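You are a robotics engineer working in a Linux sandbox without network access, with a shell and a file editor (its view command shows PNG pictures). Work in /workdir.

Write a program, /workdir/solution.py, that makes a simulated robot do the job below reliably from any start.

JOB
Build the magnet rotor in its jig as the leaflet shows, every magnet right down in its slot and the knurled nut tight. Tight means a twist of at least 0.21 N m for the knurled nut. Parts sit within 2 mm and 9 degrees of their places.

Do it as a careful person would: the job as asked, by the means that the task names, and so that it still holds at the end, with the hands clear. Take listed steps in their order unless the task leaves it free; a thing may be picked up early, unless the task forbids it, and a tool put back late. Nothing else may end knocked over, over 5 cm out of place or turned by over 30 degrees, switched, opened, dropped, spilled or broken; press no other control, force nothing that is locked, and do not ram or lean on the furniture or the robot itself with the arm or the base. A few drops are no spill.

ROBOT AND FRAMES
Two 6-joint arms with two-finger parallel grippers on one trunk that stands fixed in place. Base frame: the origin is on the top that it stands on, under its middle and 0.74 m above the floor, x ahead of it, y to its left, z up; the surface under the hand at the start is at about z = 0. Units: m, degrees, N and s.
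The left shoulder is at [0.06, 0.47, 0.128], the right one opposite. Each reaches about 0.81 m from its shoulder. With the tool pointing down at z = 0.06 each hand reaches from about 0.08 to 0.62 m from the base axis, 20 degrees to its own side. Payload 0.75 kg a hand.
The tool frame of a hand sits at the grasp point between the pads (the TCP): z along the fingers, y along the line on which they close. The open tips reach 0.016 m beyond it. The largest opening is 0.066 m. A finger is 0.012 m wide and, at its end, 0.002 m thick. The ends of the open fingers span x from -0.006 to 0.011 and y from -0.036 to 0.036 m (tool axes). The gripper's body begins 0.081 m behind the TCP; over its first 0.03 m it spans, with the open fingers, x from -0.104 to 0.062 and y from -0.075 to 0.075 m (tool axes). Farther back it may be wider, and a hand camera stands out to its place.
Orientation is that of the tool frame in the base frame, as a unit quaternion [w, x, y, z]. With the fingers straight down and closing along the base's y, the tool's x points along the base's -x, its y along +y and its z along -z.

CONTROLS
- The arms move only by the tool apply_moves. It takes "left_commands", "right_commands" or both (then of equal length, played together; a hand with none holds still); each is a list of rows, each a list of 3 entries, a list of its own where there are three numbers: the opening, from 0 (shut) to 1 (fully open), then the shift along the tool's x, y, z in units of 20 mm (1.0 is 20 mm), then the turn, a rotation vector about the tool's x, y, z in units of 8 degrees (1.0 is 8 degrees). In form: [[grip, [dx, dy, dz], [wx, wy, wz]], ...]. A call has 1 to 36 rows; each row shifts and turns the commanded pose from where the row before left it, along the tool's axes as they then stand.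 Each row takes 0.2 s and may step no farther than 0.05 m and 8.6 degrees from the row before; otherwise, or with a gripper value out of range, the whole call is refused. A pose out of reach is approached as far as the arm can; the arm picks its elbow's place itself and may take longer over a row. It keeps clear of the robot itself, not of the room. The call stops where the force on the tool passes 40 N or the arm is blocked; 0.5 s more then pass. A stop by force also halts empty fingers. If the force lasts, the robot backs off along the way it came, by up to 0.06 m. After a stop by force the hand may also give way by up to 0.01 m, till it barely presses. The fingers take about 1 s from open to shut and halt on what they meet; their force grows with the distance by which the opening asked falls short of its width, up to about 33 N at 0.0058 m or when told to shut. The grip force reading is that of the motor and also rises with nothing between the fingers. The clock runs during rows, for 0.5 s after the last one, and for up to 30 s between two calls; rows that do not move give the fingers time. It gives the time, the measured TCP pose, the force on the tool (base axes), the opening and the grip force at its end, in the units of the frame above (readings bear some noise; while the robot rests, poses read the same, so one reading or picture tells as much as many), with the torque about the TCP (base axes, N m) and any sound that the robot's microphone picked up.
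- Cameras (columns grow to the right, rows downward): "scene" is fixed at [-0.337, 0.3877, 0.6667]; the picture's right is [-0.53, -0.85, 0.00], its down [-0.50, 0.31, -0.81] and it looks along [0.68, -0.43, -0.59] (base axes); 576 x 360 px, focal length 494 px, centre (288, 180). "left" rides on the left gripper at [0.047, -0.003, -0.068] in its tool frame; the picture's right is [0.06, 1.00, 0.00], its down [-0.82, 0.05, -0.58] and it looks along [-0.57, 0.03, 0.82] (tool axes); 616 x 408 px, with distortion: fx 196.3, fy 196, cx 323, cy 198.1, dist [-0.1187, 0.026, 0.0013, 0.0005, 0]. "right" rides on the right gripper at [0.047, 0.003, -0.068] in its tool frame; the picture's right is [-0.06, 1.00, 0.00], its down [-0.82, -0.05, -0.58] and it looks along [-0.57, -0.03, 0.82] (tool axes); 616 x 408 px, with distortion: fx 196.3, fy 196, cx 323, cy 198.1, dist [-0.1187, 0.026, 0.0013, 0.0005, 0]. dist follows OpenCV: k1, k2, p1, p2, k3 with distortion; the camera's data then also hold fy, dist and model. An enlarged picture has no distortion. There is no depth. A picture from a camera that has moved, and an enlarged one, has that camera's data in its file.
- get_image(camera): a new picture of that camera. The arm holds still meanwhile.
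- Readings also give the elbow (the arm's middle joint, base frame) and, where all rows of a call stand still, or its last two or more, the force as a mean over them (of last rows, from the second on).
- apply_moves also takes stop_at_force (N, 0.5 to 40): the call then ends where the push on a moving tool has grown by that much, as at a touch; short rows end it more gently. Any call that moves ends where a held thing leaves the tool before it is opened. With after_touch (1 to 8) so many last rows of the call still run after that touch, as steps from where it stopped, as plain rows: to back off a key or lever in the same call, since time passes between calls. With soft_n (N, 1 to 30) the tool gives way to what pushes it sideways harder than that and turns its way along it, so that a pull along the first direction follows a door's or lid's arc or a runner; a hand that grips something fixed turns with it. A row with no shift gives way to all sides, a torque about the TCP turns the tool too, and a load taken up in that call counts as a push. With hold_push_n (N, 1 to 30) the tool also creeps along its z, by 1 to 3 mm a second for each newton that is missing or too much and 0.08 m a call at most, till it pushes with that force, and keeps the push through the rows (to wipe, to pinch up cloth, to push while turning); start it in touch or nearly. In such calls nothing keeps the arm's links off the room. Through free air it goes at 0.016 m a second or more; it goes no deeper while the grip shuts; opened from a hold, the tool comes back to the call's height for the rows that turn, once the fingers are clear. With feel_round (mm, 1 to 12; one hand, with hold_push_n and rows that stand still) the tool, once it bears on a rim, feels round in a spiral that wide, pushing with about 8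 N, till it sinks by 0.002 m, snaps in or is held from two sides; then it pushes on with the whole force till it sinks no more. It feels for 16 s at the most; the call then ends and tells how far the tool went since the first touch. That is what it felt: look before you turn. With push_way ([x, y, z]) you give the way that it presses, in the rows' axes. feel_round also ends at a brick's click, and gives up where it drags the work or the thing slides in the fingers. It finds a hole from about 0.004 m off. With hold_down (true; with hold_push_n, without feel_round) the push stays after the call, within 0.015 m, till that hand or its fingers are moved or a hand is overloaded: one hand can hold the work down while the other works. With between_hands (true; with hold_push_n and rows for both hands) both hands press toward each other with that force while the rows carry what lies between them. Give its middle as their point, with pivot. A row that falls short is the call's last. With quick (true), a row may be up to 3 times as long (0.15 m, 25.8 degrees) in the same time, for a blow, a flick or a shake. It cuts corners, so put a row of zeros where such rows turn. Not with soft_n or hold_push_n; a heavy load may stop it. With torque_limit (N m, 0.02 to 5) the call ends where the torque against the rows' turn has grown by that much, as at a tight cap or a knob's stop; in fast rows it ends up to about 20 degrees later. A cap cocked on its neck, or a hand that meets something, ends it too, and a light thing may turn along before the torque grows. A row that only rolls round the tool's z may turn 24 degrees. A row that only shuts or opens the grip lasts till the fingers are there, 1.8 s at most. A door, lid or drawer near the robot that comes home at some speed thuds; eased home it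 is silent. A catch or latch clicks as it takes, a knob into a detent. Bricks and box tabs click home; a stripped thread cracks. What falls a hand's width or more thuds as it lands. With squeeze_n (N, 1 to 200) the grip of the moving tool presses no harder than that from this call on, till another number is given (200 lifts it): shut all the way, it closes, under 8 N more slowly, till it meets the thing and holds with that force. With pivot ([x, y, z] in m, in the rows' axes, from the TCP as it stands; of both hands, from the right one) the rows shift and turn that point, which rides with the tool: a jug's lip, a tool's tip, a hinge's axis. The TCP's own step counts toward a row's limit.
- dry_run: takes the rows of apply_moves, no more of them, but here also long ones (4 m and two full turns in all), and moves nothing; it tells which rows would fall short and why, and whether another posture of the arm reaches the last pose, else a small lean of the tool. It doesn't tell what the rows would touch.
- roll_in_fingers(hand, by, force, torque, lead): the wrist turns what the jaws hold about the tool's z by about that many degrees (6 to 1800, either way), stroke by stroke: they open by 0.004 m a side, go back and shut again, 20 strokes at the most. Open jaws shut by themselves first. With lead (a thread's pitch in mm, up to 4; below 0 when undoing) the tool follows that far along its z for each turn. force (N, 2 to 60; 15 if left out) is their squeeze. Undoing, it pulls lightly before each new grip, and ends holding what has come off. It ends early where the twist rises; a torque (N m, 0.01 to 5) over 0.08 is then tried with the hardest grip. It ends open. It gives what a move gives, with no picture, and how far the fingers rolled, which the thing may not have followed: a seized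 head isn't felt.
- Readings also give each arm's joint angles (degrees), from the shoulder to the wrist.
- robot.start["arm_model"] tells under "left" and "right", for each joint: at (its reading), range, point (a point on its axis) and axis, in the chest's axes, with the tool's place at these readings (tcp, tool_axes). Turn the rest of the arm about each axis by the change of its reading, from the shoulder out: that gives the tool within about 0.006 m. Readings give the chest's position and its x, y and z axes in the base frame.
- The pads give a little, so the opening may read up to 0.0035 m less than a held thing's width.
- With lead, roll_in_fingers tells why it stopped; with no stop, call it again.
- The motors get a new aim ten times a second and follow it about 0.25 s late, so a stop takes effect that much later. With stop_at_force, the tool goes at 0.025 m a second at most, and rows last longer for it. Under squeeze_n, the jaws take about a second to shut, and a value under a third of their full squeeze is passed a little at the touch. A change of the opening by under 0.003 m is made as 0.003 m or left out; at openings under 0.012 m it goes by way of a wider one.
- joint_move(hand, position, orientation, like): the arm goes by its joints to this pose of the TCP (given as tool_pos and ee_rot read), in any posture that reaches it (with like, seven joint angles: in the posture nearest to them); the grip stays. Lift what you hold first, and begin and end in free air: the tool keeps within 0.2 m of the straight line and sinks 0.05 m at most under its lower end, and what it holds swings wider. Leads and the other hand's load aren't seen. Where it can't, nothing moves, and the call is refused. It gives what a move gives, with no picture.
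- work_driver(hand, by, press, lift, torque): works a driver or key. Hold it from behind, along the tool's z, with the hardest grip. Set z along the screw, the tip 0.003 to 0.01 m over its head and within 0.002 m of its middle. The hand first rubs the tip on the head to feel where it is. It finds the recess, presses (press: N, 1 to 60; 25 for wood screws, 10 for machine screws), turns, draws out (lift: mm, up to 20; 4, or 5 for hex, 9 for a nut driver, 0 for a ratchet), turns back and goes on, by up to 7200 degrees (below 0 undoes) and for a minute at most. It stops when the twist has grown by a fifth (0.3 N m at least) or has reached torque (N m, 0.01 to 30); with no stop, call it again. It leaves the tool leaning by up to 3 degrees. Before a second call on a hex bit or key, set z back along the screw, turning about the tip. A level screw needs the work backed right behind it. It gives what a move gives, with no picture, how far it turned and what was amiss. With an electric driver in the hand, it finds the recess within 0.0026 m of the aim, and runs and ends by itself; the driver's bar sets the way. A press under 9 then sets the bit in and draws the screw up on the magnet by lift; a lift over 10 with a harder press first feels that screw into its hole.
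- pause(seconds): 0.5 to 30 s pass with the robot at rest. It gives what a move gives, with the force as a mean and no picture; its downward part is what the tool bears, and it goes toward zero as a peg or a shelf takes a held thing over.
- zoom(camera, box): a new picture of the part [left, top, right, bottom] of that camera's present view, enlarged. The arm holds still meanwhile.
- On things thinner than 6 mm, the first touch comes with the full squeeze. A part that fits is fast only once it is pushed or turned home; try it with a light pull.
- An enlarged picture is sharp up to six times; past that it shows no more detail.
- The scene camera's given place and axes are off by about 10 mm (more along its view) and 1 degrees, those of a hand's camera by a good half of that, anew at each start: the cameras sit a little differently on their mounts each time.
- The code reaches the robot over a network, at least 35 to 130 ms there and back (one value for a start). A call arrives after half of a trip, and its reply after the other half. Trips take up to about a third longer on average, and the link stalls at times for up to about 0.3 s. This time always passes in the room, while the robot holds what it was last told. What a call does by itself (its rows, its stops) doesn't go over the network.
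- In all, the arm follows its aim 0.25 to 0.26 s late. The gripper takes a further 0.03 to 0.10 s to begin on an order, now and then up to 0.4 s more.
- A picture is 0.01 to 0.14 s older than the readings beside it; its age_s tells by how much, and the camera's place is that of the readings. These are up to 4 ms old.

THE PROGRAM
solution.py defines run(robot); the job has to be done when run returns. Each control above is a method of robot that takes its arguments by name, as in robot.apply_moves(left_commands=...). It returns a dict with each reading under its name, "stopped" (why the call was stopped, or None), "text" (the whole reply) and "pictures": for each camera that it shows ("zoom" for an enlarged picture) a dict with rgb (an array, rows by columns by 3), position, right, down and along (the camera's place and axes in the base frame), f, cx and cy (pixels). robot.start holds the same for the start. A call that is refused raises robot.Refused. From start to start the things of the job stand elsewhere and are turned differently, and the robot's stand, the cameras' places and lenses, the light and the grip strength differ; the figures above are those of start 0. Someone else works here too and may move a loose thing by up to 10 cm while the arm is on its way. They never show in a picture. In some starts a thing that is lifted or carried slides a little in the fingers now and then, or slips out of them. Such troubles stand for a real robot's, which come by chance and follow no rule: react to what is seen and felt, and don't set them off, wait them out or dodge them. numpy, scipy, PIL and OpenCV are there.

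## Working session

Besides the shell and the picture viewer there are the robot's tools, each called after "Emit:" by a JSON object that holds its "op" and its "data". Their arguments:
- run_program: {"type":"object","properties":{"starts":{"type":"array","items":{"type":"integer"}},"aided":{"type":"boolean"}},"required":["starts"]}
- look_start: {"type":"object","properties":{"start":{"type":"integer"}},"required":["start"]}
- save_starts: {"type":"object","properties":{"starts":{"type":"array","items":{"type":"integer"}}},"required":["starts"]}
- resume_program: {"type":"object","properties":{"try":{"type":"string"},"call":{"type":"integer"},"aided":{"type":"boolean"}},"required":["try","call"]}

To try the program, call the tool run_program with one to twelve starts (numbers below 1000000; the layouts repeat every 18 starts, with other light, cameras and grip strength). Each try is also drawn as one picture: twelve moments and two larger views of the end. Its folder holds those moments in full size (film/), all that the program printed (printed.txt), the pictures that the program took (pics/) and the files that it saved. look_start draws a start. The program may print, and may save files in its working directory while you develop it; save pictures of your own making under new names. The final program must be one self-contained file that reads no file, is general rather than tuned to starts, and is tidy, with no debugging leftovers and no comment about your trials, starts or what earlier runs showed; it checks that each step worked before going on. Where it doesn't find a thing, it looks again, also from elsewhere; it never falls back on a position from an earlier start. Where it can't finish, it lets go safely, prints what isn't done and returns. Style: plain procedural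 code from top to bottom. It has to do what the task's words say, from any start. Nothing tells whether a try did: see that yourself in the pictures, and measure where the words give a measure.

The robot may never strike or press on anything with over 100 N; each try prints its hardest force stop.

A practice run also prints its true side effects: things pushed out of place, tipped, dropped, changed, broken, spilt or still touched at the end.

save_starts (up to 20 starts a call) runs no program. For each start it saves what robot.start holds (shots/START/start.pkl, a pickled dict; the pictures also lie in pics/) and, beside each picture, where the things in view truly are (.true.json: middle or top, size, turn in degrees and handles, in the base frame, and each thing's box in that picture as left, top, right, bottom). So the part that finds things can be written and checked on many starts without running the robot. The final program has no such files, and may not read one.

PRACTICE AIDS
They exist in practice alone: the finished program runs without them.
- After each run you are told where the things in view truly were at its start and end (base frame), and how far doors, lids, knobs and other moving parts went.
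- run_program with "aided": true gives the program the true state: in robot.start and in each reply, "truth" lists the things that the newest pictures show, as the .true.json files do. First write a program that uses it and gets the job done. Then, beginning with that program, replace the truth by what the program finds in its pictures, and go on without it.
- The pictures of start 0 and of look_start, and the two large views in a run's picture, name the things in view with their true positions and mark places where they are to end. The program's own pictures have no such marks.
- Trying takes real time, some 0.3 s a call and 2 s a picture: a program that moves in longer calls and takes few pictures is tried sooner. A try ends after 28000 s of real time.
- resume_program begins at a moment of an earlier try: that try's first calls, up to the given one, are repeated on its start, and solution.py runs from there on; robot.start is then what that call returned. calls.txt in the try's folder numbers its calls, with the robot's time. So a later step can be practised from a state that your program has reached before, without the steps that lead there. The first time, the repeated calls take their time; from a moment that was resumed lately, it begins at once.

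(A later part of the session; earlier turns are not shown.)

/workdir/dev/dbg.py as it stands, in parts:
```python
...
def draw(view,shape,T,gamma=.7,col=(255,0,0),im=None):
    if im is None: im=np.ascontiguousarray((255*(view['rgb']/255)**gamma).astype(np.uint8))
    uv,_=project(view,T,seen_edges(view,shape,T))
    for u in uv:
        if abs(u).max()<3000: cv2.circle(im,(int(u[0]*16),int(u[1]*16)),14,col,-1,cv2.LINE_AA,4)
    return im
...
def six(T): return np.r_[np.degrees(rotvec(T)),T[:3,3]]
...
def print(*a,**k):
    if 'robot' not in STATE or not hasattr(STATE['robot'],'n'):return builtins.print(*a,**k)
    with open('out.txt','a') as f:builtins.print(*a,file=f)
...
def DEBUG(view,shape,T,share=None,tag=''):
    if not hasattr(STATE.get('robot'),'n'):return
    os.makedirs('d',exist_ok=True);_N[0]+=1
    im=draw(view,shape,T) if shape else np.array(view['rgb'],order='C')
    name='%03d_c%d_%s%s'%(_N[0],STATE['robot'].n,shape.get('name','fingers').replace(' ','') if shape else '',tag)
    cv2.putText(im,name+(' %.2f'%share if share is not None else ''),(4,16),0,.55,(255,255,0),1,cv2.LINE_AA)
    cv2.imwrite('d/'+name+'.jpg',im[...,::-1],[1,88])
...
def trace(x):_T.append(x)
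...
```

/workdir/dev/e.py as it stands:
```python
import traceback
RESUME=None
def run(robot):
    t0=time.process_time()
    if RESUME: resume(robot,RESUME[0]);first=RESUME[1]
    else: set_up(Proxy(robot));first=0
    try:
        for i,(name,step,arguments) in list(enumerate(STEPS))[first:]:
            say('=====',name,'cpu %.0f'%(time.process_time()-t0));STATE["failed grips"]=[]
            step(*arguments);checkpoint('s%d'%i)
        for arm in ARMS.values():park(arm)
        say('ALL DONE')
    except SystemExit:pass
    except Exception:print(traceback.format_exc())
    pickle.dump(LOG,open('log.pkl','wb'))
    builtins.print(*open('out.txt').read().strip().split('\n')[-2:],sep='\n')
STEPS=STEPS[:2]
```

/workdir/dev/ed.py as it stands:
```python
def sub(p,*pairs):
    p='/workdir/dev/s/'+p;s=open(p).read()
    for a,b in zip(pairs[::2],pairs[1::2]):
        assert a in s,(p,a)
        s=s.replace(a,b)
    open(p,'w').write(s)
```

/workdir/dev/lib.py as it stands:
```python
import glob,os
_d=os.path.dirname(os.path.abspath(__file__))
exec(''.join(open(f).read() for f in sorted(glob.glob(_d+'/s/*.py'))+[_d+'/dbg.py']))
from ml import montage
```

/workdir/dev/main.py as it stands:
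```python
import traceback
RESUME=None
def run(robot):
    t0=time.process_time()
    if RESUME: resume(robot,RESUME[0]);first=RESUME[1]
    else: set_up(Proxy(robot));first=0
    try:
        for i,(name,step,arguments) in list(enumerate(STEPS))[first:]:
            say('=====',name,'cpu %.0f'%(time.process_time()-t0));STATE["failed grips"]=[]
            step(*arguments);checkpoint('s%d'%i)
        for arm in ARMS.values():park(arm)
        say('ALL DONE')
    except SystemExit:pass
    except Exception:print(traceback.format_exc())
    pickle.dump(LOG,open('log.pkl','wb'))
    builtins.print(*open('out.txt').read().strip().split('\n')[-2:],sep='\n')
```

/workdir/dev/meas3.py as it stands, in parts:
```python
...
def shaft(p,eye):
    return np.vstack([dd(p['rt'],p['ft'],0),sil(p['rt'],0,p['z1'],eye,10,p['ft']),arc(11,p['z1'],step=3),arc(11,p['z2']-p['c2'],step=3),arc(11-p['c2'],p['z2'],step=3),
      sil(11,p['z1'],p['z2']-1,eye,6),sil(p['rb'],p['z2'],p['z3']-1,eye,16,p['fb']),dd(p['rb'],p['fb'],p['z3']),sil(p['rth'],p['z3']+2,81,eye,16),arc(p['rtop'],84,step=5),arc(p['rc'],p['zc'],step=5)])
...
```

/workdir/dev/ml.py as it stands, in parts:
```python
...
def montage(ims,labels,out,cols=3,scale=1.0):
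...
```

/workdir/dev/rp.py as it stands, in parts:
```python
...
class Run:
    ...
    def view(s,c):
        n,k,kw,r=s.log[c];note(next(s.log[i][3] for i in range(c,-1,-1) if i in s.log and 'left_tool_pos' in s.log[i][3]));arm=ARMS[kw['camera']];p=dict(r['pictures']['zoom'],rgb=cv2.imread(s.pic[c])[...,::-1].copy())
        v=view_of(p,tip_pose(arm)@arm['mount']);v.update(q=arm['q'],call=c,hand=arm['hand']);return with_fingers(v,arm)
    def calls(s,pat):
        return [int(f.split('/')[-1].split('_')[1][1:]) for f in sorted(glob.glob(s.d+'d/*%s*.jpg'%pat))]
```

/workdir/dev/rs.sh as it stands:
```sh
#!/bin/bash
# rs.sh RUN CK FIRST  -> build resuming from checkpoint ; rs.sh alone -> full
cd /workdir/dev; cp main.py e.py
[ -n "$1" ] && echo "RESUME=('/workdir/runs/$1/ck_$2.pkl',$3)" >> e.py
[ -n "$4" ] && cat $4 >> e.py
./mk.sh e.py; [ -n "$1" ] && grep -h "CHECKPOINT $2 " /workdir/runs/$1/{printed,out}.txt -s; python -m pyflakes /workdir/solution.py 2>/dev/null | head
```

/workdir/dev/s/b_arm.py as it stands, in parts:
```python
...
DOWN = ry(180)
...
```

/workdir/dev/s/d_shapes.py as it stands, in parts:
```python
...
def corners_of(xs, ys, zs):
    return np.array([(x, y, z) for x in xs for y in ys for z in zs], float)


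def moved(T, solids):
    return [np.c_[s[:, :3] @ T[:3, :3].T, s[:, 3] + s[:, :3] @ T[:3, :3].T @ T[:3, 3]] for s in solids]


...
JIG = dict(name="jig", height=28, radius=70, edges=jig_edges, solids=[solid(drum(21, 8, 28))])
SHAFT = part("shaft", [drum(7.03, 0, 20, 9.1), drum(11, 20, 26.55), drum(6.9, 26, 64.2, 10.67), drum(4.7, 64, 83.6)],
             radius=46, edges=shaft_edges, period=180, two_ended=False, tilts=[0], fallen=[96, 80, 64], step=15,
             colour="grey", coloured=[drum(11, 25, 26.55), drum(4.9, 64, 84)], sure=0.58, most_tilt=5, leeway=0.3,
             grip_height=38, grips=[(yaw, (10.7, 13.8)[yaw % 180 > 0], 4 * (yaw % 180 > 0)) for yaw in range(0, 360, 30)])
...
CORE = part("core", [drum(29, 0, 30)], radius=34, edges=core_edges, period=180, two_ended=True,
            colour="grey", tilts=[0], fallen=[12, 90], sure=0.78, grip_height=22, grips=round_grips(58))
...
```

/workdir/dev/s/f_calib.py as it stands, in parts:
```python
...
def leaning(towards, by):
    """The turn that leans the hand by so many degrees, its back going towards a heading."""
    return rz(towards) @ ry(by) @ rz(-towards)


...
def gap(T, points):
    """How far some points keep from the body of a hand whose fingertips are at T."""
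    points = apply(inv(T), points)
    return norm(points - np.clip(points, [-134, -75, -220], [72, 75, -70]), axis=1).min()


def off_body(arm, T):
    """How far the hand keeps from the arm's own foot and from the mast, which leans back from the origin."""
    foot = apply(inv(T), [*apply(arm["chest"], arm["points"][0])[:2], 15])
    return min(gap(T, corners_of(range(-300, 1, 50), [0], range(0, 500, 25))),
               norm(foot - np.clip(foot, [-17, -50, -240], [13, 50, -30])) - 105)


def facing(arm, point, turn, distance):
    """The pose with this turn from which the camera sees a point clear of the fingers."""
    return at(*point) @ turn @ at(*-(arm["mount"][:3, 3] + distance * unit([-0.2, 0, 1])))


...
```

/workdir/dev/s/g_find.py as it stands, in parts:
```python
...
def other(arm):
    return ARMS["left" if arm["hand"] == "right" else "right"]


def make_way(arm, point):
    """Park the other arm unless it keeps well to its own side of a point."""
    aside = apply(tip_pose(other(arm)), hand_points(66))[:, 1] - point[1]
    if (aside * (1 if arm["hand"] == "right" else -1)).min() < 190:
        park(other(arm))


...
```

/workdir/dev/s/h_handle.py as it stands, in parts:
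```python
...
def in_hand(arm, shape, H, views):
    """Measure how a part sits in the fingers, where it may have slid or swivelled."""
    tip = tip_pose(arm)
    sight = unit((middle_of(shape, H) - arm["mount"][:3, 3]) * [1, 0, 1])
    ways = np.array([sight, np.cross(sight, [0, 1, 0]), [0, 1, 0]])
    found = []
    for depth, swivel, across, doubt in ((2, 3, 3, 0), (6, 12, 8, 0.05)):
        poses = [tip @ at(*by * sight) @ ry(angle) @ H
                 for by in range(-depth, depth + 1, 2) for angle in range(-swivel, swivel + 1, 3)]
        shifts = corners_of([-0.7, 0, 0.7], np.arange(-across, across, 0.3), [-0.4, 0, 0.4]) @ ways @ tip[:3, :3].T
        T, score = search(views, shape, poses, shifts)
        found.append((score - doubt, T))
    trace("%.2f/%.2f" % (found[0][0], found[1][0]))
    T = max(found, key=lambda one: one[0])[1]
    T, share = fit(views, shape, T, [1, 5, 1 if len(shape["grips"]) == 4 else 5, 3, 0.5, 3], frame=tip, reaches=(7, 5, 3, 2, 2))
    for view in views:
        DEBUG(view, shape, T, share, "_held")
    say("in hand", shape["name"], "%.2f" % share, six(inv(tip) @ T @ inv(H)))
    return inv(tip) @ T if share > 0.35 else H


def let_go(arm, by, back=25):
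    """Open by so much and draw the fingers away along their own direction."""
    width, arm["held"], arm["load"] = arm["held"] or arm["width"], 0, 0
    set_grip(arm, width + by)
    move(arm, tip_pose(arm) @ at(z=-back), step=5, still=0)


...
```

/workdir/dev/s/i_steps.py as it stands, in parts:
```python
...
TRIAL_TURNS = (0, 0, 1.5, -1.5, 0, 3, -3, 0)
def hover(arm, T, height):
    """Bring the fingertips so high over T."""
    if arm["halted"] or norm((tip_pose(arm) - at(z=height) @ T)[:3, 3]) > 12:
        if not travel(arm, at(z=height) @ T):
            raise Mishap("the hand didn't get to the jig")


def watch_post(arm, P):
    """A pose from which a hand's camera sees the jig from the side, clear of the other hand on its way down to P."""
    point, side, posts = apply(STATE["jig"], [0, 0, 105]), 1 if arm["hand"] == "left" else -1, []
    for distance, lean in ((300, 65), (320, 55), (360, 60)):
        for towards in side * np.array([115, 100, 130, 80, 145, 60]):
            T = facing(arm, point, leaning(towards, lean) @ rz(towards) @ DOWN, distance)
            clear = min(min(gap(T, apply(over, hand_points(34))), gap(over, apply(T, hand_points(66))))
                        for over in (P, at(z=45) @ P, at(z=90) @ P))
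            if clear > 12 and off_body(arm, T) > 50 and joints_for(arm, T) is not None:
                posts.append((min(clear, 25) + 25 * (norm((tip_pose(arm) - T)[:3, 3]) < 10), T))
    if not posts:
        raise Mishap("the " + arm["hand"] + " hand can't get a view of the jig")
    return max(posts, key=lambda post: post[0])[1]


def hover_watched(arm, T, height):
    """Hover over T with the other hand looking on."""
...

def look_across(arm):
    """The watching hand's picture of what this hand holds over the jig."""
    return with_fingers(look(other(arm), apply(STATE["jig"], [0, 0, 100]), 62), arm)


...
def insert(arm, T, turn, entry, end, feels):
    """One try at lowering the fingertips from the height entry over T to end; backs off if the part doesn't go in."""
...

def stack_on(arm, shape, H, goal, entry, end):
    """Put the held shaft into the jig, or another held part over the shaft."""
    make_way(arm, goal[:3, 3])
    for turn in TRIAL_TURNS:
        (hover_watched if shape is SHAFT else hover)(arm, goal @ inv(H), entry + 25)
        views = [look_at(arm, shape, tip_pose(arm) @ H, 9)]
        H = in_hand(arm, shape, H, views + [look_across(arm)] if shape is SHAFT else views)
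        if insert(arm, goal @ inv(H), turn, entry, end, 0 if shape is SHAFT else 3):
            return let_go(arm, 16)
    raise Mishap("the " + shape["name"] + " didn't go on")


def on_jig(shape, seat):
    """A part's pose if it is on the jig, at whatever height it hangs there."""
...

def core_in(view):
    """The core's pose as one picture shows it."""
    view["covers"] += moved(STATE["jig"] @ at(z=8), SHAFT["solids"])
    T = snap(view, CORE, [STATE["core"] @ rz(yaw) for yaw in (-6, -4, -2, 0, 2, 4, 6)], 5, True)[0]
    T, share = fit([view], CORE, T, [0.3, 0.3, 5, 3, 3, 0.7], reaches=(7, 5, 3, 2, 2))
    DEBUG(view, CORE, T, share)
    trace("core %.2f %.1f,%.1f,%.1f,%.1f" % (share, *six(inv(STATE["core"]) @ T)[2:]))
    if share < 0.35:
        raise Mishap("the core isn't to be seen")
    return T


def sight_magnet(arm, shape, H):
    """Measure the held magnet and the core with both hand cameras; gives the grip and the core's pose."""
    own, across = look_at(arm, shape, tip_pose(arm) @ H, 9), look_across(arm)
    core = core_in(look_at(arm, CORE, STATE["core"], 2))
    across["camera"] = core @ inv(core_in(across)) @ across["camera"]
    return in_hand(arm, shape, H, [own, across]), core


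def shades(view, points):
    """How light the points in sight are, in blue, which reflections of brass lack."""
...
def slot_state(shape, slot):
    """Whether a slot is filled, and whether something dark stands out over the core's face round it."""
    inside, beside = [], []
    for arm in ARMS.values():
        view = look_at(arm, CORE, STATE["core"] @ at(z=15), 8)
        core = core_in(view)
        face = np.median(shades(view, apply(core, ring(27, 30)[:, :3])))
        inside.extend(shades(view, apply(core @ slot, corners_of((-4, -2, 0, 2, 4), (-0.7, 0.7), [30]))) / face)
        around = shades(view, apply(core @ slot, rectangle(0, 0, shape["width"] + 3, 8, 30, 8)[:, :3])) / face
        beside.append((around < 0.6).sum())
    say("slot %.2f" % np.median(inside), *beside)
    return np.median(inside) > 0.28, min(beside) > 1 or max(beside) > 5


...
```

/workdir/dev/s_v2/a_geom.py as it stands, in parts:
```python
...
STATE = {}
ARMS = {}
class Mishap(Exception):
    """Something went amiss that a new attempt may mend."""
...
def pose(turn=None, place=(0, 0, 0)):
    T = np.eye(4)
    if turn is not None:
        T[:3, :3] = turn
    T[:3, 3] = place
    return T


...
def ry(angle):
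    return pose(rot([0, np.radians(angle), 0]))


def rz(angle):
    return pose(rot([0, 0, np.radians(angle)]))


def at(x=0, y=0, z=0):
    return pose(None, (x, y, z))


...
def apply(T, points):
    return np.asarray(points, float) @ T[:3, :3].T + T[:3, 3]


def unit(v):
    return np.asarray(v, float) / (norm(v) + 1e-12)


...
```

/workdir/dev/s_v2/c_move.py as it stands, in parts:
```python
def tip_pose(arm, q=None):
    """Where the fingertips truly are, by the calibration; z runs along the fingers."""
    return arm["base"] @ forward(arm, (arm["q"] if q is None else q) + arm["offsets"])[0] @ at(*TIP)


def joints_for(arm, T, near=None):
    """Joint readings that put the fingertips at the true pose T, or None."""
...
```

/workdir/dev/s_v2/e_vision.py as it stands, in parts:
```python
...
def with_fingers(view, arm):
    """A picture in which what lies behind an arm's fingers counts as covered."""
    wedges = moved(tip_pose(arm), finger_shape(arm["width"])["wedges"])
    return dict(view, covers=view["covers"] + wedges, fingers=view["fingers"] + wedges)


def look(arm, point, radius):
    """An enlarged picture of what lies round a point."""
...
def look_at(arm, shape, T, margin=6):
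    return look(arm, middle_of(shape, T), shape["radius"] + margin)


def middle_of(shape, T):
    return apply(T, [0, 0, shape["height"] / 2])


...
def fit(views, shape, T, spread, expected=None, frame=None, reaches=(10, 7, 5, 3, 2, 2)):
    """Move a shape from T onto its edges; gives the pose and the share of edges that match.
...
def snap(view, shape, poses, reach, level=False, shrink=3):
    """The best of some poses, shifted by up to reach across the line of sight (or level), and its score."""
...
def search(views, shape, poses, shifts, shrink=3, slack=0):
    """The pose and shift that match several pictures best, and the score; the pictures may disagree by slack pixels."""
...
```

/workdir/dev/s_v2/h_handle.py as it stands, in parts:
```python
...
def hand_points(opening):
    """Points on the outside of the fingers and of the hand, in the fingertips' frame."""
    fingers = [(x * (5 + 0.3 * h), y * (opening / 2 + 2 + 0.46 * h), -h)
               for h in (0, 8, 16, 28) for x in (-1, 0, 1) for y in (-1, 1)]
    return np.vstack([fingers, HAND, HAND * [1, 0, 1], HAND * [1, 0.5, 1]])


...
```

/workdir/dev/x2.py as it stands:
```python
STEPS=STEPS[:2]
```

```bash
cd /workdir/dev; cat rp.py ml.py ed.py; cat t30.py; ls ../runs/049_start222 ../runs/049_start222/pics | head -30; ls ../shots | head -3; cat ../shots/*/pics/*left.true.json 2>/dev/null | head -c 1200
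```

```text
from lib import *
import json
class Run:
    def __init__(s,name,ck='s0'):
        s.d=d='/workdir/runs/%s/'%name;st,arms,n=pickle.load(open(d+'ck_%s.pkl'%ck,'rb'));STATE.clear();STATE.update(st);STATE.setdefault('waiting',[]);ARMS.update(arms)
        s.log={e[0]:e for e in pickle.load(open(d+'log.pkl','rb'))}
        Z=[n for n,e in s.log.items() if e[1]=='zoom'];P=sorted(glob.glob(d+'pics/*_zoom.png'),key=lambda f:int(f.split('/')[-1].split('_')[0]))
        s.pic=dict(zip(Z[::-1],P[::-1]));s.nz=(len(Z),len(P))
    def view(s,c):
        n,k,kw,r=s.log[c];note(next(s.log[i][3] for i in range(c,-1,-1) if i in s.log and 'left_tool_pos' in s.log[i][3]));arm=ARMS[kw['camera']];p=dict(r['pictures']['zoom'],rgb=cv2.imread(s.pic[c])[...,::-1].copy())
        v=view_of(p,tip_pose(arm)@arm['mount']);v.update(q=arm['q'],call=c,hand=arm['hand']);return with_fingers(v,arm)
    def calls(s,pat):
        return [int(f.split('/')[-1].split('_')[1][1:]) for f in sorted(glob.glob(s.d+'d/*%s*.jpg'%pat))]
import sys,pickle,numpy as np
from PIL import Image, ImageDraw
def montage(ims,labels,out,cols=3,scale=1.0):
    ims=[Image.fromarray(np.asarray(i).astype(np.uint8)) for i in ims]
    if scale!=1: ims=[i.resize((int(i.width*scale),int(i.height*scale)),Image.LANCZOS) for i in ims]
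    w=max(i.width for i in ims);h=max(i.height for i in ims)
    cols=min(cols,len(ims));rows=(len(ims)+cols-1)//cols
    M=Image.new('RGB',(w*cols,h*rows))
    for k,i in enumerate(ims):
        M.paste(i,((k%cols)*w,(k//cols)*h))
        ImageDraw.Draw(M).text(((k%cols)*w+3,(k//cols)*h+3),labels[k],fill=(255,255,0))
    M.save(out)
if __name__=='__main__':
    L=pickle.load(open(sys.argv[1]+'/log.pkl','rb'))['log']
    sel=sys.argv[2].split(',')
    idx=[i for i,e in enumerate(L) if e['tag'] in sel or str(i) in sel]
    montage([L[i]['pic']['rgb'] for i in idx],['%d %s f=%d'%(i,L[i]['tag'],L[i]['pic']['f']) for i in idx],sys.argv[3],int(sys.argv[4]) if len(sys.argv)>4 else 3,float(sys.argv[5]) if len(sys.argv)>5 else 1)
def sub(p,*pairs):
    p='/workdir/dev/s/'+p;s=open(p).read()
    for a,b in zip(pairs[::2],pairs[1::2]):
        assert a in s,(p,a)
        s=s.replace(a,b)
    open(p,'w').write(s)
from rp import *
import rp
rp.say=lambda *a:None
import lib;lib.say=rp.say
for name in ('043_start216','043_start217','043_start218','043_start222','043_start228','043_start231'):
    r=Run(name);S=STATE;S['failed grips']=[];S['taken']=[]
    import re
    m=re.search(r'\[(\d+) \d+s\] confirm shaft \[(.*)\] tilt 0',open(r.d+'out.txt').read());p=np.array(re.findall(r'-?[\d.]+',m[2]),float)
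    cs=[k for k in sorted(r.pic) if k<=int(m[1])][-2:];vs=[r.view(k) for k in cs]
    t=time.time();T,sc,sh=identify(vs,SHAFT,p,False,10);T=at(z=-T[2,3])@T
    seat=S['jig']@at(z=8);goals=[seat,seat@rz(180)]
    cost,*ch=plan(SHAFT,T,['left','right'],lambda G:goals_in_grip(SHAFT,G,goals))
    print(name,'yaw %.0f'%heading(T),'%.1f'%cost,'%.0fs'%(time.time()-t),*([ch[0]['hand'],six(T@ch[2]@DOWN),six(ch[4]@ch[2]@DOWN)] if ch else []))
    if ch:print('   post',six(watch_post(other(ch[0]),ch[4]@ch[2])))
    core=S['jig']@at(z=39.5);o=[]
    A=ARMS['left'];point=apply(S['jig'],[0,0,105]);W=facing(A,point,leaning(120,55)@rz(120)@DOWN,240)
    for yaw in (0,90,180,270):
        P=core@at(z=24)@rz(yaw)@ry(-22.5)@DOWN@at(z=3)
        o.append(min(min(gap(W, apply(over, hand_points(34))), gap(over, apply(W, hand_points(66)))) for over in (P, at(z=45) @ P, at(z=90) @ P)))
    print('   gaps',np.array(o))
../runs/049_start222:
calls.txt
ck_s0.pkl
d
film
film.png
log.pkl
out.txt
pics
printed.txt
solution.py
views1.pkl

../runs/049_start222/pics:
000_left.json
000_left.png
000_right.json
000_right.png
000_scene.json
000_scene.png
005_zoom.json
005_zoom.png
006_zoom.json
006_zoom.png
008_zoom.json
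008_zoom.png
009_zoom.json
009_zoom.png
012_zoom.json
012_zoom.png
0
1
10
{"time_s": 0.0, "things": [{"name": "rotor shaft", "centre": [0.216, -0.08, 0.042], "size": [0.022, 0.022, 0.084], "yaw": -101.0, "tilt": 0, "foot_top_z": [0.0, 0.084], "box": [-473, -360, 69, -24]}, {"name": "brass end plate", "centre": [0.35, 0.309, 0.018], "size": [0.058, 0.058, 0.004], "yaw": -90.0, "tilt": 0, "foot_top_z": [0.016, 0.02], "box": [391, 70, 441, 123]}, {"name": "brass end plate", "centre": [0.35, 0.221, 0.018], "size": [0.058, 0.058, 0.004], "yaw": -90.0, "tilt": 0, "foot_top_z": [0.016, 0.02], "box": [321, 71, 370, 122]}, {"name": "slotted rotor core", "centre": [0.436, 0.269, 0.015], "size": [0.058, 0.058, 0.03], "yaw": -115.0, "tilt": 0, "foot_top_z": [0.0, 0.03], "box": [355, 139, 401, 185]}, {"name": "wide magnet", "centre": [0.343, -0.109, 0.019], "size": [0.019, 0.005, 0.03], "yaw": -90.0, "tilt": 0, "foot_top_z": [0.004, 0.034], "box": [90, 107, 119, 113]}, {"name": "wide magnet", "centre": [0.343, -0.153, 0.019], "size": [0.019, 0.005, 0.03], "yaw": -90.0, "tilt": 0, "foot_top_z": [0.004, 0.034], "box": [59, 109, 91, 114]}, {"name": "wide magnet", "centre": [0.343, -0.197, 0.019], "size": [0.019, 0.005, 0.03], "yaw": -90.0, "tilt": 0, "foot_top_z": [0.00
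```

```bash
cd /workdir/dev; cat lib.py; cat > t32.py <<'E'
from rp import *
import lib
def jig_in(view):
    J=STATE['jig']
    T=snap(view,JIG,[J@rz(y) for y in (-2,0,2)],8)[0]
    return fit([view],JIG,T,[.3,.3,1,3,3,3],reaches=(7,5,3,2,2))
def held(arm,shape,H,views):
    tip = tip_pose(arm)
    sight = unit((middle_of(shape, H) - arm["mount"][:3, 3]) * [1, 0, 1])
    ways = np.array([sight, np.cross(sight, [0, 1, 0]), [0, 1, 0]])
    poses = [tip @ at(*by * sight) @ ry(angle) @ H for by in range(-10, 11, 2) for angle in range(-20, 21, 2)]
    shifts = corners_of([-0.7, 0, 0.7], np.arange(-8, 8, 0.3), [-0.4, 0, 0.4]) @ ways @ tip[:3, :3].T
    T, score = search(views, shape, poses, shifts)
    T, share = fit(views, shape, T, [1, 5, 1, 3, 0.5, 3], frame=tip, reaches=(7, 5, 3, 2, 2))
    return T,score,share
ims=[]
for name in sys.argv[1:]:
    r=Run(name);cs=r.calls('shaft_held');cs=[c for c in sorted(set(cs)) if cs.count(c)==2][:6]
    for c in cs:
        own,ac=r.view(c-1),r.view(c);arm=ARMS[own['hand']];ac=with_fingers(ac,arm)
        tip=tip_pose(arm);seat=STATE['jig']@at(z=8)
        P=tip@at(z=-3);H=inv(tip)@pose(seat[:3,:3],P[:3,3]-[0,0,38])
        cov=moved(tip@H,SHAFT['solids'])
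        J1,s1=jig_in(dict(own,covers=own['covers']+cov));J2,s2=jig_in(dict(ac,covers=ac['covers']+cov))
        print(name,c,'jig %.2f %.2f'%(s1,s2),six(inv(STATE['jig'])@J1),six(inv(STATE['jig'])@J2))
        T1,a,b=held(arm,SHAFT,H,[own]);print('   own  %.2f %.2f'%(a,b),six(inv(J1)@T1))
        ac2=dict(ac,camera=J1@inv(J2)@ac['camera'])
        T2,a,b=held(arm,SHAFT,H,[own,ac2]);print('   dual %.2f %.2f'%(a,b),six(inv(J1)@T2))
        ims+=[draw(own,JIG,J1,im=draw(own,SHAFT,T1),col=(0,0,255)),draw(own,SHAFT,T2),draw(ac,JIG,J2,im=draw(ac2,SHAFT,T2),col=(0,0,255))]
montage(ims[:9],['']*9,'/workdir/m1.png',3,1)
E
./rs.sh; time python t32.py 049_start222 049_start231 049_start216 049_start228
```

```text
import glob,os
_d=os.path.dirname(os.path.abspath(__file__))
exec(''.join(open(f).read() for f in sorted(glob.glob(_d+'/s/*.py'))+[_d+'/dbg.py']))
from ml import montage
049_start222 123 jig 1.00 0.94 [ -0.05   0.02  -0.09  -0.16  -0.06   0.25] [  0.04   0.23  -0.02  -1.19  -1.03   3.96]
   own  0.56 0.83 [ -0.49   5.30   0.43  -3.95  -0.76  50.24]
   dual 0.53 0.71 [ -0.33   0.10  -0.50  -1.67  -0.76  50.30]
049_start222 131 jig 0.99 0.97 [ -0.03   0.04  -0.10   0.01  -0.15   0.32] [  0.05   0.25   0.03  -1.59  -1.22   3.60]
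   own  0.52 0.71 [ -1.19   6.98   1.15  -1.49  -0.10  48.93]
   dual 0.45 0.78 [ -0.26   1.94   0.85  -0.15   0.20  49.19]
049_start222 144 jig 1.00 0.94 [  0.00   0.03  -0.04   0.03   0.11   0.20] [ -0.01   0.11  -0.09  -1.27  -1.29   3.38]
   own  0.44 0.68 [ -0.74   5.64   0.33   0.25   0.78  48.86]
   dual 0.44 0.69 [ -0.61   2.45   0.20   0.78   0.82  49.38]
049_start222 155 jig 1.00 0.92 [ -0.03   0.03  -0.13   0.02  -0.07   0.18] [ -0.01   0.23   0.08  -1.64  -1.60   3.29]
   own  0.58 0.77 [ -1.27   3.67   0.89   4.61  -0.67  51.66]
   dual 0.51 0.63 [  0.09   2.62   0.80   3.84  -0.69  53.38]
049_start222 162 jig 1.00 0.97 [ -0.02  -0.05  -0.13   0.25  -0.01   0.26] [  0.04   0.27   0.13  -1.58  -1.21   3.59]
   own  0.46 0.73 [ -1.96   3.06   0.58  -0.35  -0.56  46.76]
   dual 0.49 0.68 [ -1.05   1.14   0.48  -1.78  -0.49  47.94]
049_start222 172 jig 1.00 0.90 [  0.01   0.00   0.00   0.13  -0.08   0.27] [ -0.04   0.19   0.05  -1.43  -1.11   3.79]
   own  0.44 0.55 [  2.93 -17.55  -0.05  11.51   2.62  54.29]
   dual 0.42 0.66 [ -1.57   1.26   0.23   0.45  -0.33  48.46]
049_start231 151 jig 1.00 0.94 [  0.03  -0.09   0.01   0.41   0.24   0.56] [  0.20  -0.48   0.11   0.54  -4.29   0.78]
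   own  0.50 0.44 [  0.37   4.21  -0.38  -6.67  -0.64  37.09]
   dual 0.39 0.70 [  0.74   0.73   0.69  -3.65  -0.10  42.82]
049_start231 159 jig 1.00 0.95 [  0.02  -0.09  -0.06   0.22  -0.26   0.24] [  0.19  -0.66  -0.07   2.36  -4.04  -1.02]
   own  0.44 0.93 [  0.08  -2.61   0.89   4.26  -0.05  53.05]
   dual 0.43 0.81 [  0.31  -3.41  -0.05   3.91  -0.07  54.75]
049_start231 167 jig 1.00 0.98 [  0.04  -0.04   0.00   0.43  -0.06   0.68] [  0.20  -0.70  -0.05   2.25  -4.18  -1.06]
   own  0.34 0.70 [  0.88  -4.01  -0.03   2.59   1.91  53.42]
   dual 0.39 0.67 [  1.13  -4.61  -0.49   2.22   1.78  54.76]
049_start231 178 jig 0.99 0.98 [  0.02  -0.06   0.04   0.10  -0.41   0.41] [  0.17  -0.67  -0.01   2.05  -4.43  -1.01]
   own  0.36 0.70 [  0.90  -0.78  -0.39   0.58   2.45  55.04]
   dual 0.42 0.66 [  2.46  -1.93   0.30   0.79   2.95  55.78]
049_start231 186 jig 0.99 0.98 [  0.02  -0.06  -0.06   0.10  -0.24   0.32] [  0.17  -0.68   0.01   1.88  -4.16  -1.20]
   own  0.39 0.59 [  1.89  -1.18  -0.16   0.68   4.21  55.51]
   dual 0.42 0.67 [  2.84  -3.03   0.27   0.91   4.36  56.97]
049_start231 194 jig 0.99 0.98 [  0.06  -0.06  -0.04   0.12  -0.21   0.20] [  0.17  -0.68   0.04   2.13  -4.28  -1.01]
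   own  0.40 0.54 [  3.92 -20.58  -1.58   7.07   3.80  59.58]
   dual 0.35 0.44 [  3.19 -17.74  -1.17   7.43   3.95  54.89]
049_start216 124 jig 0.95 1.00 [ -0.01  -0.08  -0.13  -0.27  -0.14   0.71] [ -0.34   0.15   0.04  -0.24  -1.45   0.77]
   own  0.51 0.75 [  0.07  -0.86   0.45   1.39  -0.48  47.47]
   dual 0.52 0.79 [ -0.03   2.14   0.28  -2.71  -0.63  49.72]
049_start216 132 jig 0.96 1.00 [  0.03  -0.12  -0.21   0.10  -0.31   0.45] [ -0.35   0.18   0.04  -0.20  -1.36   0.89]
   own  0.54 0.84 [ -0.89   3.33   1.35  -3.07   0.15  47.99]
   dual 0.50 0.70 [ -0.75   4.10   1.48  -4.31   0.23  50.19]
049_start228 150 jig 0.99 0.93 [ -0.01  -0.17  -0.06   0.03  -0.12   0.87] [ -0.11  -0.12  -0.42   0.81  -0.26   1.09]
   own  0.42 0.66 [  0.30  -6.50   0.03   2.50   0.74  56.03]
   dual 0.42 0.75 [  0.21  -0.25   0.07  -1.54   0.91  53.37]
real	0m37.896s
user	0m37.667s
sys	0m0.247s
```

View /workdir/m1.png

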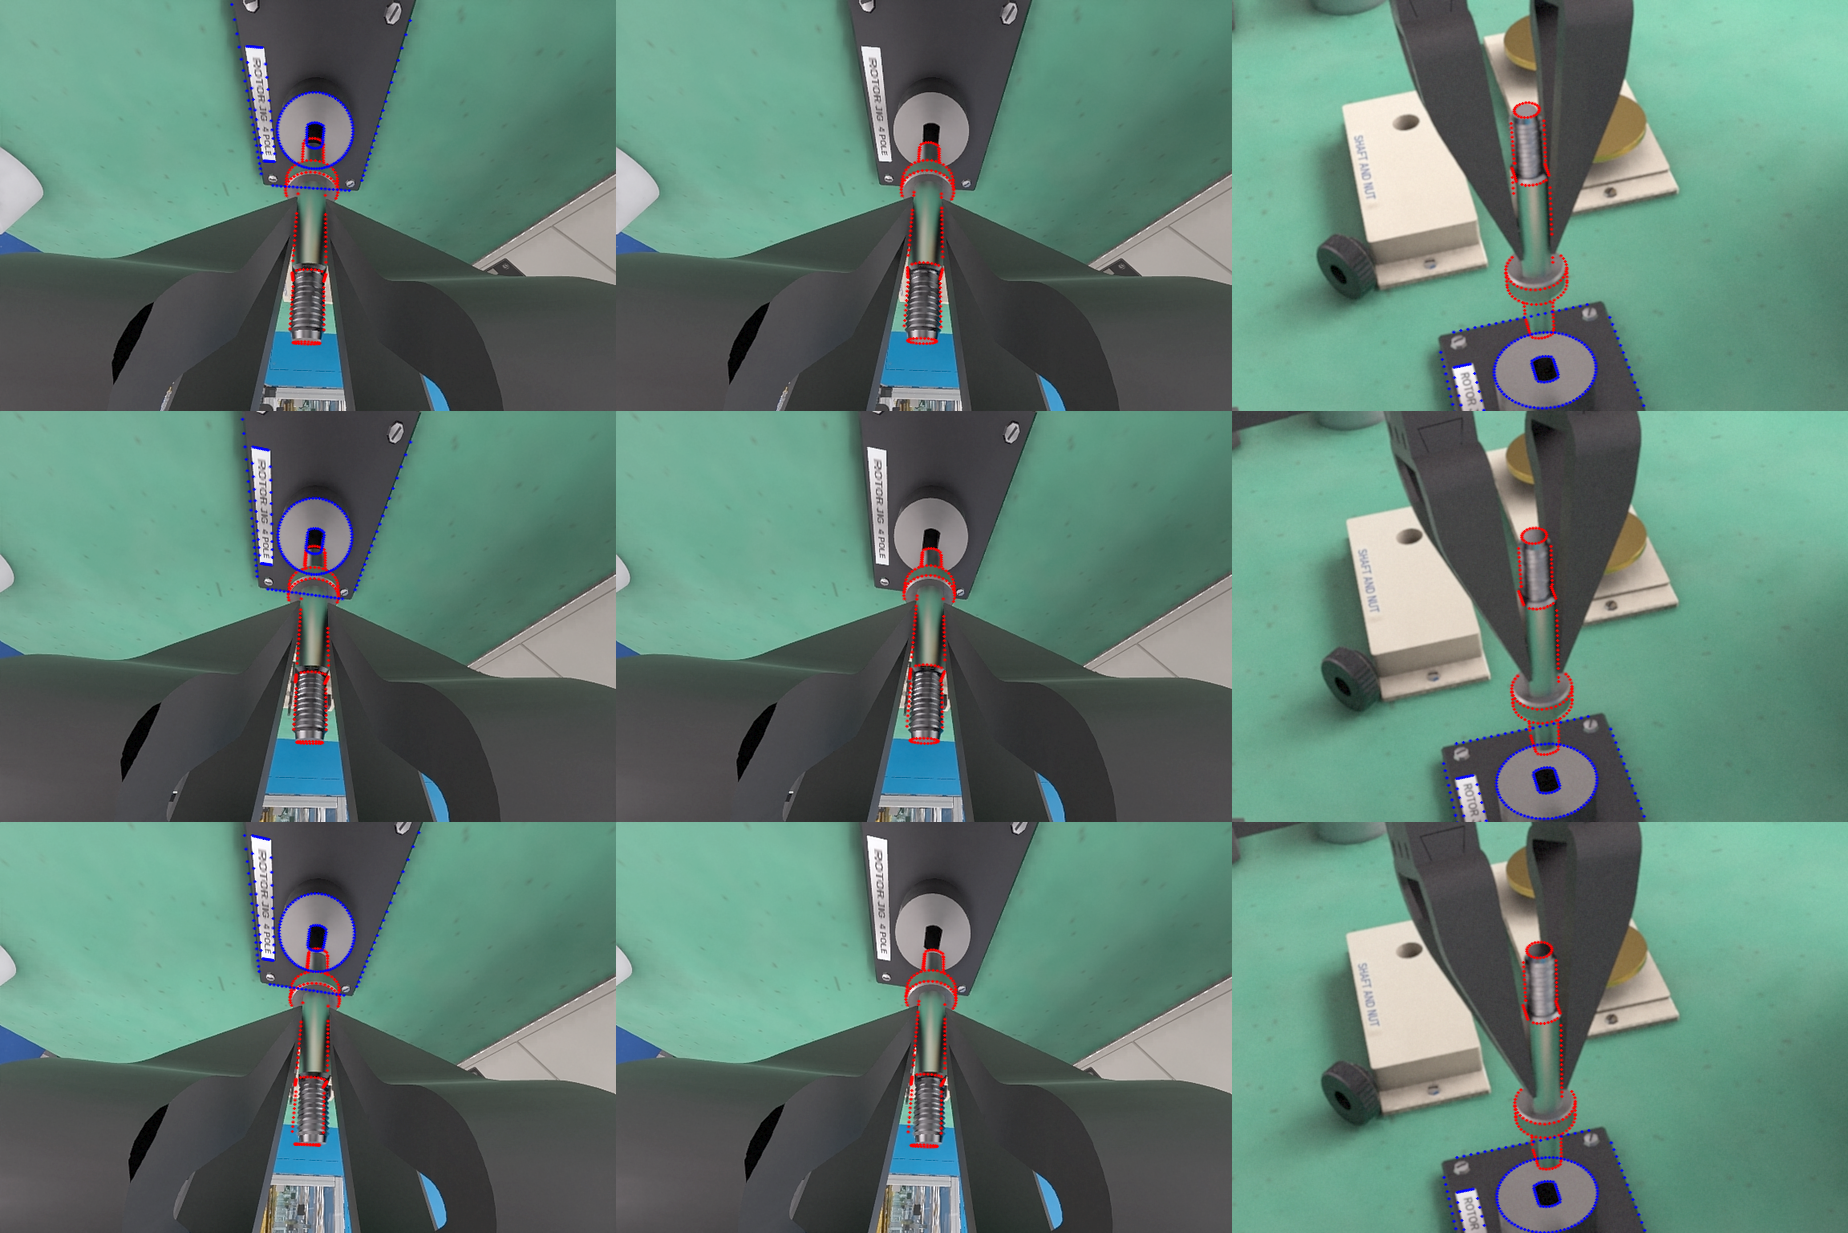

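```bash
cd /workdir/dev; cat > t33.py <<'E'
from rp import *
r=Run('049_start228');S=STATE
for jx,jy in ((285,50),(235,50),(185,50),(285,100),(235,100),(185,100)):
  S['jig']=at(jx,jy)@rz(-90)
  for hand in ('right','left'):
    arm=ARMS[hand];side=1 if hand=='left' else -1;point=apply(S['jig'],[0,0,105])
    o=[]
    for distance,lean in ((260,55),(300,65),(320,55),(360,60),(300,45)):
        ok=[]
        for tw in range(50,181,10):
            T=facing(arm,point,leaning(side*tw,lean)@rz(side*tw)@DOWN,distance)
            if off_body(arm,T)>50 and joints_for(arm,T) is not None:ok.append(tw)
        o.append('%d/%d:%s'%(distance,lean,','.join(str(k//10) for k in ok)))
    print(jx,jy,hand,*o)
E
python t33.py
```

```text
285 50 right 260/55:5,6,7,8,9,10,11,12,13,14 300/65:5,6,7,8,9,10,12,13,14 320/55:5,6,7,8,9,10,11,12,13,14 360/60:5,6,7,8,9,10,11,12,13,14 300/45:5,6,7,8,9,10,11,12,13,14
285 50 left 260/55:5,6,7,8,9,10,11,12,13,14,15,16 300/65:5,6,7,8,9,10,11,12,13,14,15,16 320/55:5,6,7,8,9,10,11,12,13,14,15,16 360/60:5,6,7,8,9,10,11,12,13,14,15,16 300/45:5,6,7,8,9,10,11,12,13,14,15,16
235 50 right 260/55:5,6,7,8,9,10,11,12,13 300/65:5,6,7,8,9,10,12,13 320/55:5,6,7,8,9,10,11,12,13 360/60:5,6,7,8,9,10,11,12,13,14 300/45:5,6,7,8,9,10,12,13
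235 50 left 260/55:5,6,7,8,9,10,11,12,13,14,15,16 300/65:5,6,7,8,9,10,12,13,14,15,16 320/55:5,6,7,8,9,10,11,12,13,14,15,16 360/60:5,6,7,8,9,10,11,12,13,14,15,16 300/45:5,6,7,8,9,10,12,13,14,15,16
185 50 right 260/55:5,6,7,8,9,10,11,12 300/65:5,6,7,8,9,11,12,13 320/55:5,6,7,8,9,10,11,12,13 360/60:5,6,7,8,9,10,11,12,13,14 300/45:5,6,7,8,9,10,11,12
185 50 left 260/55:5,6,7,8,9,10,11,12,13,14,15 300/65:5,6,7,8,9,12,13,14,15,16 320/55:5,6,7,8,9,10,11,12,13,14,15,16 360/60:5,6,7,8,9,10,11,12,13,14,15,16 300/45:5,6,7,8,9,10,11,12,13,14,15
285 100 right 260/55:5,6,7,8,9,10,11,12,13 300/65:5,6,7,8,9,10,12,13 320/55:5,6,7,8,9,10,12,13 360/60:5,6,7,8,9,10,11,12,13 300/45:6,7,8,9,10,12,13
285 100 left 260/55:5,6,7,8,9,10,11,13,14,15,16,17 300/65:5,6,7,8,9,10,11,14,15,16,17 320/55:5,6,7,8,9,10,11,13,14,15,16,17 360/60:5,6,7,8,9,10,11,13,14,15,16,17 300/45:5,6,7,8,9,10,11,13,14,15,16,17
235 100 right 260/55:5,6,7,8,9,10,11,12 300/65:5,6,7,8,9,10,12 320/55:5,6,7,8,9,10,11,12 360/60:5,6,7,8,9,10,11,12 300/45:5,6,7,8,9,10,11,12
235 100 left 260/55:5,6,7,8,9,10,11,12,13,14,15,16,17 300/65:5,6,7,8,9,10,13,14,15,16,17 320/55:5,6,7,8,9,10,11,12,13,14,15,16,17 360/60:5,6,7,8,9,10,11,12,13,14,15,16,17 300/45:5,6,7,8,9,10,11,12,13,14,15,16,17
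185 100 right 260/55:5,6,7,8,9,10,11 300/65:5,6,7,8,9,11,12 320/55:5,6,7,8,9,10,11 360/60:5,6,7,8,9,10,11,12 300/45:5,6,7,8,9,11
185 100 left 260/55:5,6,7,8,9,10,11,12,13,14,15,16,17 300/65:5,6,7,8,9,13,14,15,16,17 320/55:5,6,7,8,9,10,11,12,13,14,15,16,17 360/60:5,6,7,8,9,10,13,14,15,16,17 300/45:5,6,7,8,9,10,11,12,13,14,15,16,17
```

```bash
cd /workdir/dev; cat > p1.py <<'E'
from ed import sub
sub('i_steps.py',
'''    point, side, posts = apply(STATE["jig"], [0, 0, 105]), 1 if arm["hand"] == "left" else -1, []
    for distance, lean in ((300, 65), (320, 55), (360, 60)):
        for towards in side * np.array([115, 100, 130, 80, 145, 60]):
            T = facing(arm, point, leaning(towards, lean) @ rz(towards) @ DOWN, distance)
            clear = min(min(gap(T, apply(over, hand_points(34))), gap(over, apply(T, hand_points(66))))
                        for over in (P, at(z=45) @ P, at(z=90) @ P))
            if clear > 12 and off_body(arm, T) > 50 and joints_for(arm, T) is not None:
                posts.append((min(clear, 25) + 25 * (norm((tip_pose(arm) - T)[:3, 3]) < 10), T))
''','''    point, side, posts = apply(STATE["jig"], [0, 0, 105]), 1 if arm["hand"] == "left" else -1, []
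    for distance, lean in ((300, 65), (320, 55), (360, 60)):
        for towards in side * np.arange(140, 59, -10):
            T = facing(arm, point, leaning(towards, lean) @ rz(towards) @ DOWN, distance)
            clear = min(min(gap(T, apply(over, hand_points(34))), gap(over, apply(T, hand_points(66))))
                        for over in (P, at(z=45) @ P, at(z=90) @ P))
            if clear > 12 and off_body(arm, T) > 50 and joints_for(arm, T) is not None:
                there = norm((tip_pose(arm) - T)[:3, 3]) < 10
                posts.append((min(clear, 25) + abs(towards) / 2 + 20 * there, T))
''',
'''def look_across(arm):
    """The watching hand's picture of what this hand holds over the jig."""
    return with_fingers(look(other(arm), apply(STATE["jig"], [0, 0, 100]), 62), arm)
''','''def socket_in(view, socket):
    """The pose of the jig or of the core as one picture shows it."""
    view = dict(view, covers=view["covers"] + moved(STATE["jig"] @ at(z=8), SHAFT["solids"]))
    T = snap(view, socket, [STATE[socket["name"]] @ rz(yaw) for yaw in range(-6, 7, 2)], 8)[0]
    T, share = fit([view], socket, T, [0.3, 0.3, 5, 2, 2, 2], reaches=(7, 5, 3, 2, 2))
    DEBUG(view, socket, T, share)
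    trace("socket %.2f %.1f,%.1f,%.1f,%.1f" % (share, *six(inv(STATE[socket["name"]]) @ T)[2:]))
    if share < 0.35:
        raise Mishap("the " + socket["name"] + " isn't to be seen")
    return T


def sight(arm, shape, H, socket):
    """Measure a held part and what it goes into with both hand cameras; gives the grip and the pose of the latter."""
    own, top = look_at(arm, shape, tip_pose(arm) @ H, 9), apply(STATE[socket["name"]], [0, 0, 60])
    across = with_fingers(look(other(arm), top, 62), arm)
    T = socket_in(look_at(arm, socket, STATE[socket["name"]], 2), socket)
    across["camera"] = T @ inv(socket_in(across, socket)) @ across["camera"]
    return in_hand(arm, shape, H, [own, across]), T
''',
'''def stack_on(arm, shape, H, goal, entry, end):
    """Put the held shaft into the jig, or another held part over the shaft."""
    make_way(arm, goal[:3, 3])
    for turn in TRIAL_TURNS:
        (hover_watched if shape is SHAFT else hover)(arm, goal @ inv(H), entry + 25)
        views = [look_at(arm, shape, tip_pose(arm) @ H, 9)]
        H = in_hand(arm, shape, H, views + [look_across(arm)] if shape is SHAFT else views)
        if insert(arm, goal @ inv(H), turn, entry, end, 0 if shape is SHAFT else 3):
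            return let_go(arm, 16)
''','''def stack_on(arm, shape, H, goal, entry, end):
    """Put the held shaft into the jig, or another held part over the shaft."""
    make_way(arm, goal[:3, 3])
    for turn in TRIAL_TURNS:
        if shape is SHAFT:
            hover_watched(arm, goal @ inv(H), entry + 20)
            H, jig = sight(arm, shape, H, JIG)
        else:
            hover(arm, goal @ inv(H), entry + 25)
            H, jig = in_hand(arm, shape, H, [look_at(arm, shape, tip_pose(arm) @ H, 9)]), STATE["jig"]
        if insert(arm, jig @ inv(STATE["jig"]) @ goal @ inv(H), turn, entry, end, 0 if shape is SHAFT else 3):
            return let_go(arm, 16)
''',
'''def core_in(view):
    """The core's pose as one picture shows it."""
    view["covers"] += moved(STATE["jig"] @ at(z=8), SHAFT["solids"])
    T = snap(view, CORE, [STATE["core"] @ rz(yaw) for yaw in (-6, -4, -2, 0, 2, 4, 6)], 5, True)[0]
    T, share = fit([view], CORE, T, [0.3, 0.3, 5, 3, 3, 0.7], reaches=(7, 5, 3, 2, 2))
    DEBUG(view, CORE, T, share)
    trace("core %.2f %.1f,%.1f,%.1f,%.1f" % (share, *six(inv(STATE["core"]) @ T)[2:]))
    if share < 0.35:
        raise Mishap("the core isn't to be seen")
    return T


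def sight_magnet(arm, shape, H):
    """Measure the held magnet and the core with both hand cameras; gives the grip and the core's pose."""
    own, across = look_at(arm, shape, tip_pose(arm) @ H, 9), look_across(arm)
    core = core_in(look_at(arm, CORE, STATE["core"], 2))
    across["camera"] = core @ inv(core_in(across)) @ across["camera"]
    return in_hand(arm, shape, H, [own, across]), core


''','',
'''        core = core_in(view)
''','''        view["covers"] += moved(STATE["jig"] @ at(z=8), SHAFT["solids"])
        core = socket_in(view, CORE)
''',
'sight_magnet(arm, shape, H)','sight(arm, shape, H, CORE)')
sub('h_handle.py','((2, 3, 3, 0), (6, 12, 8, 0.05))','((2, 3, 3, 0), (10, 12, 8, 0.05 / len(views)))')
E
python p1.py; ./rs.sh "" "" "" x2.py
```

```text
(no output)
```

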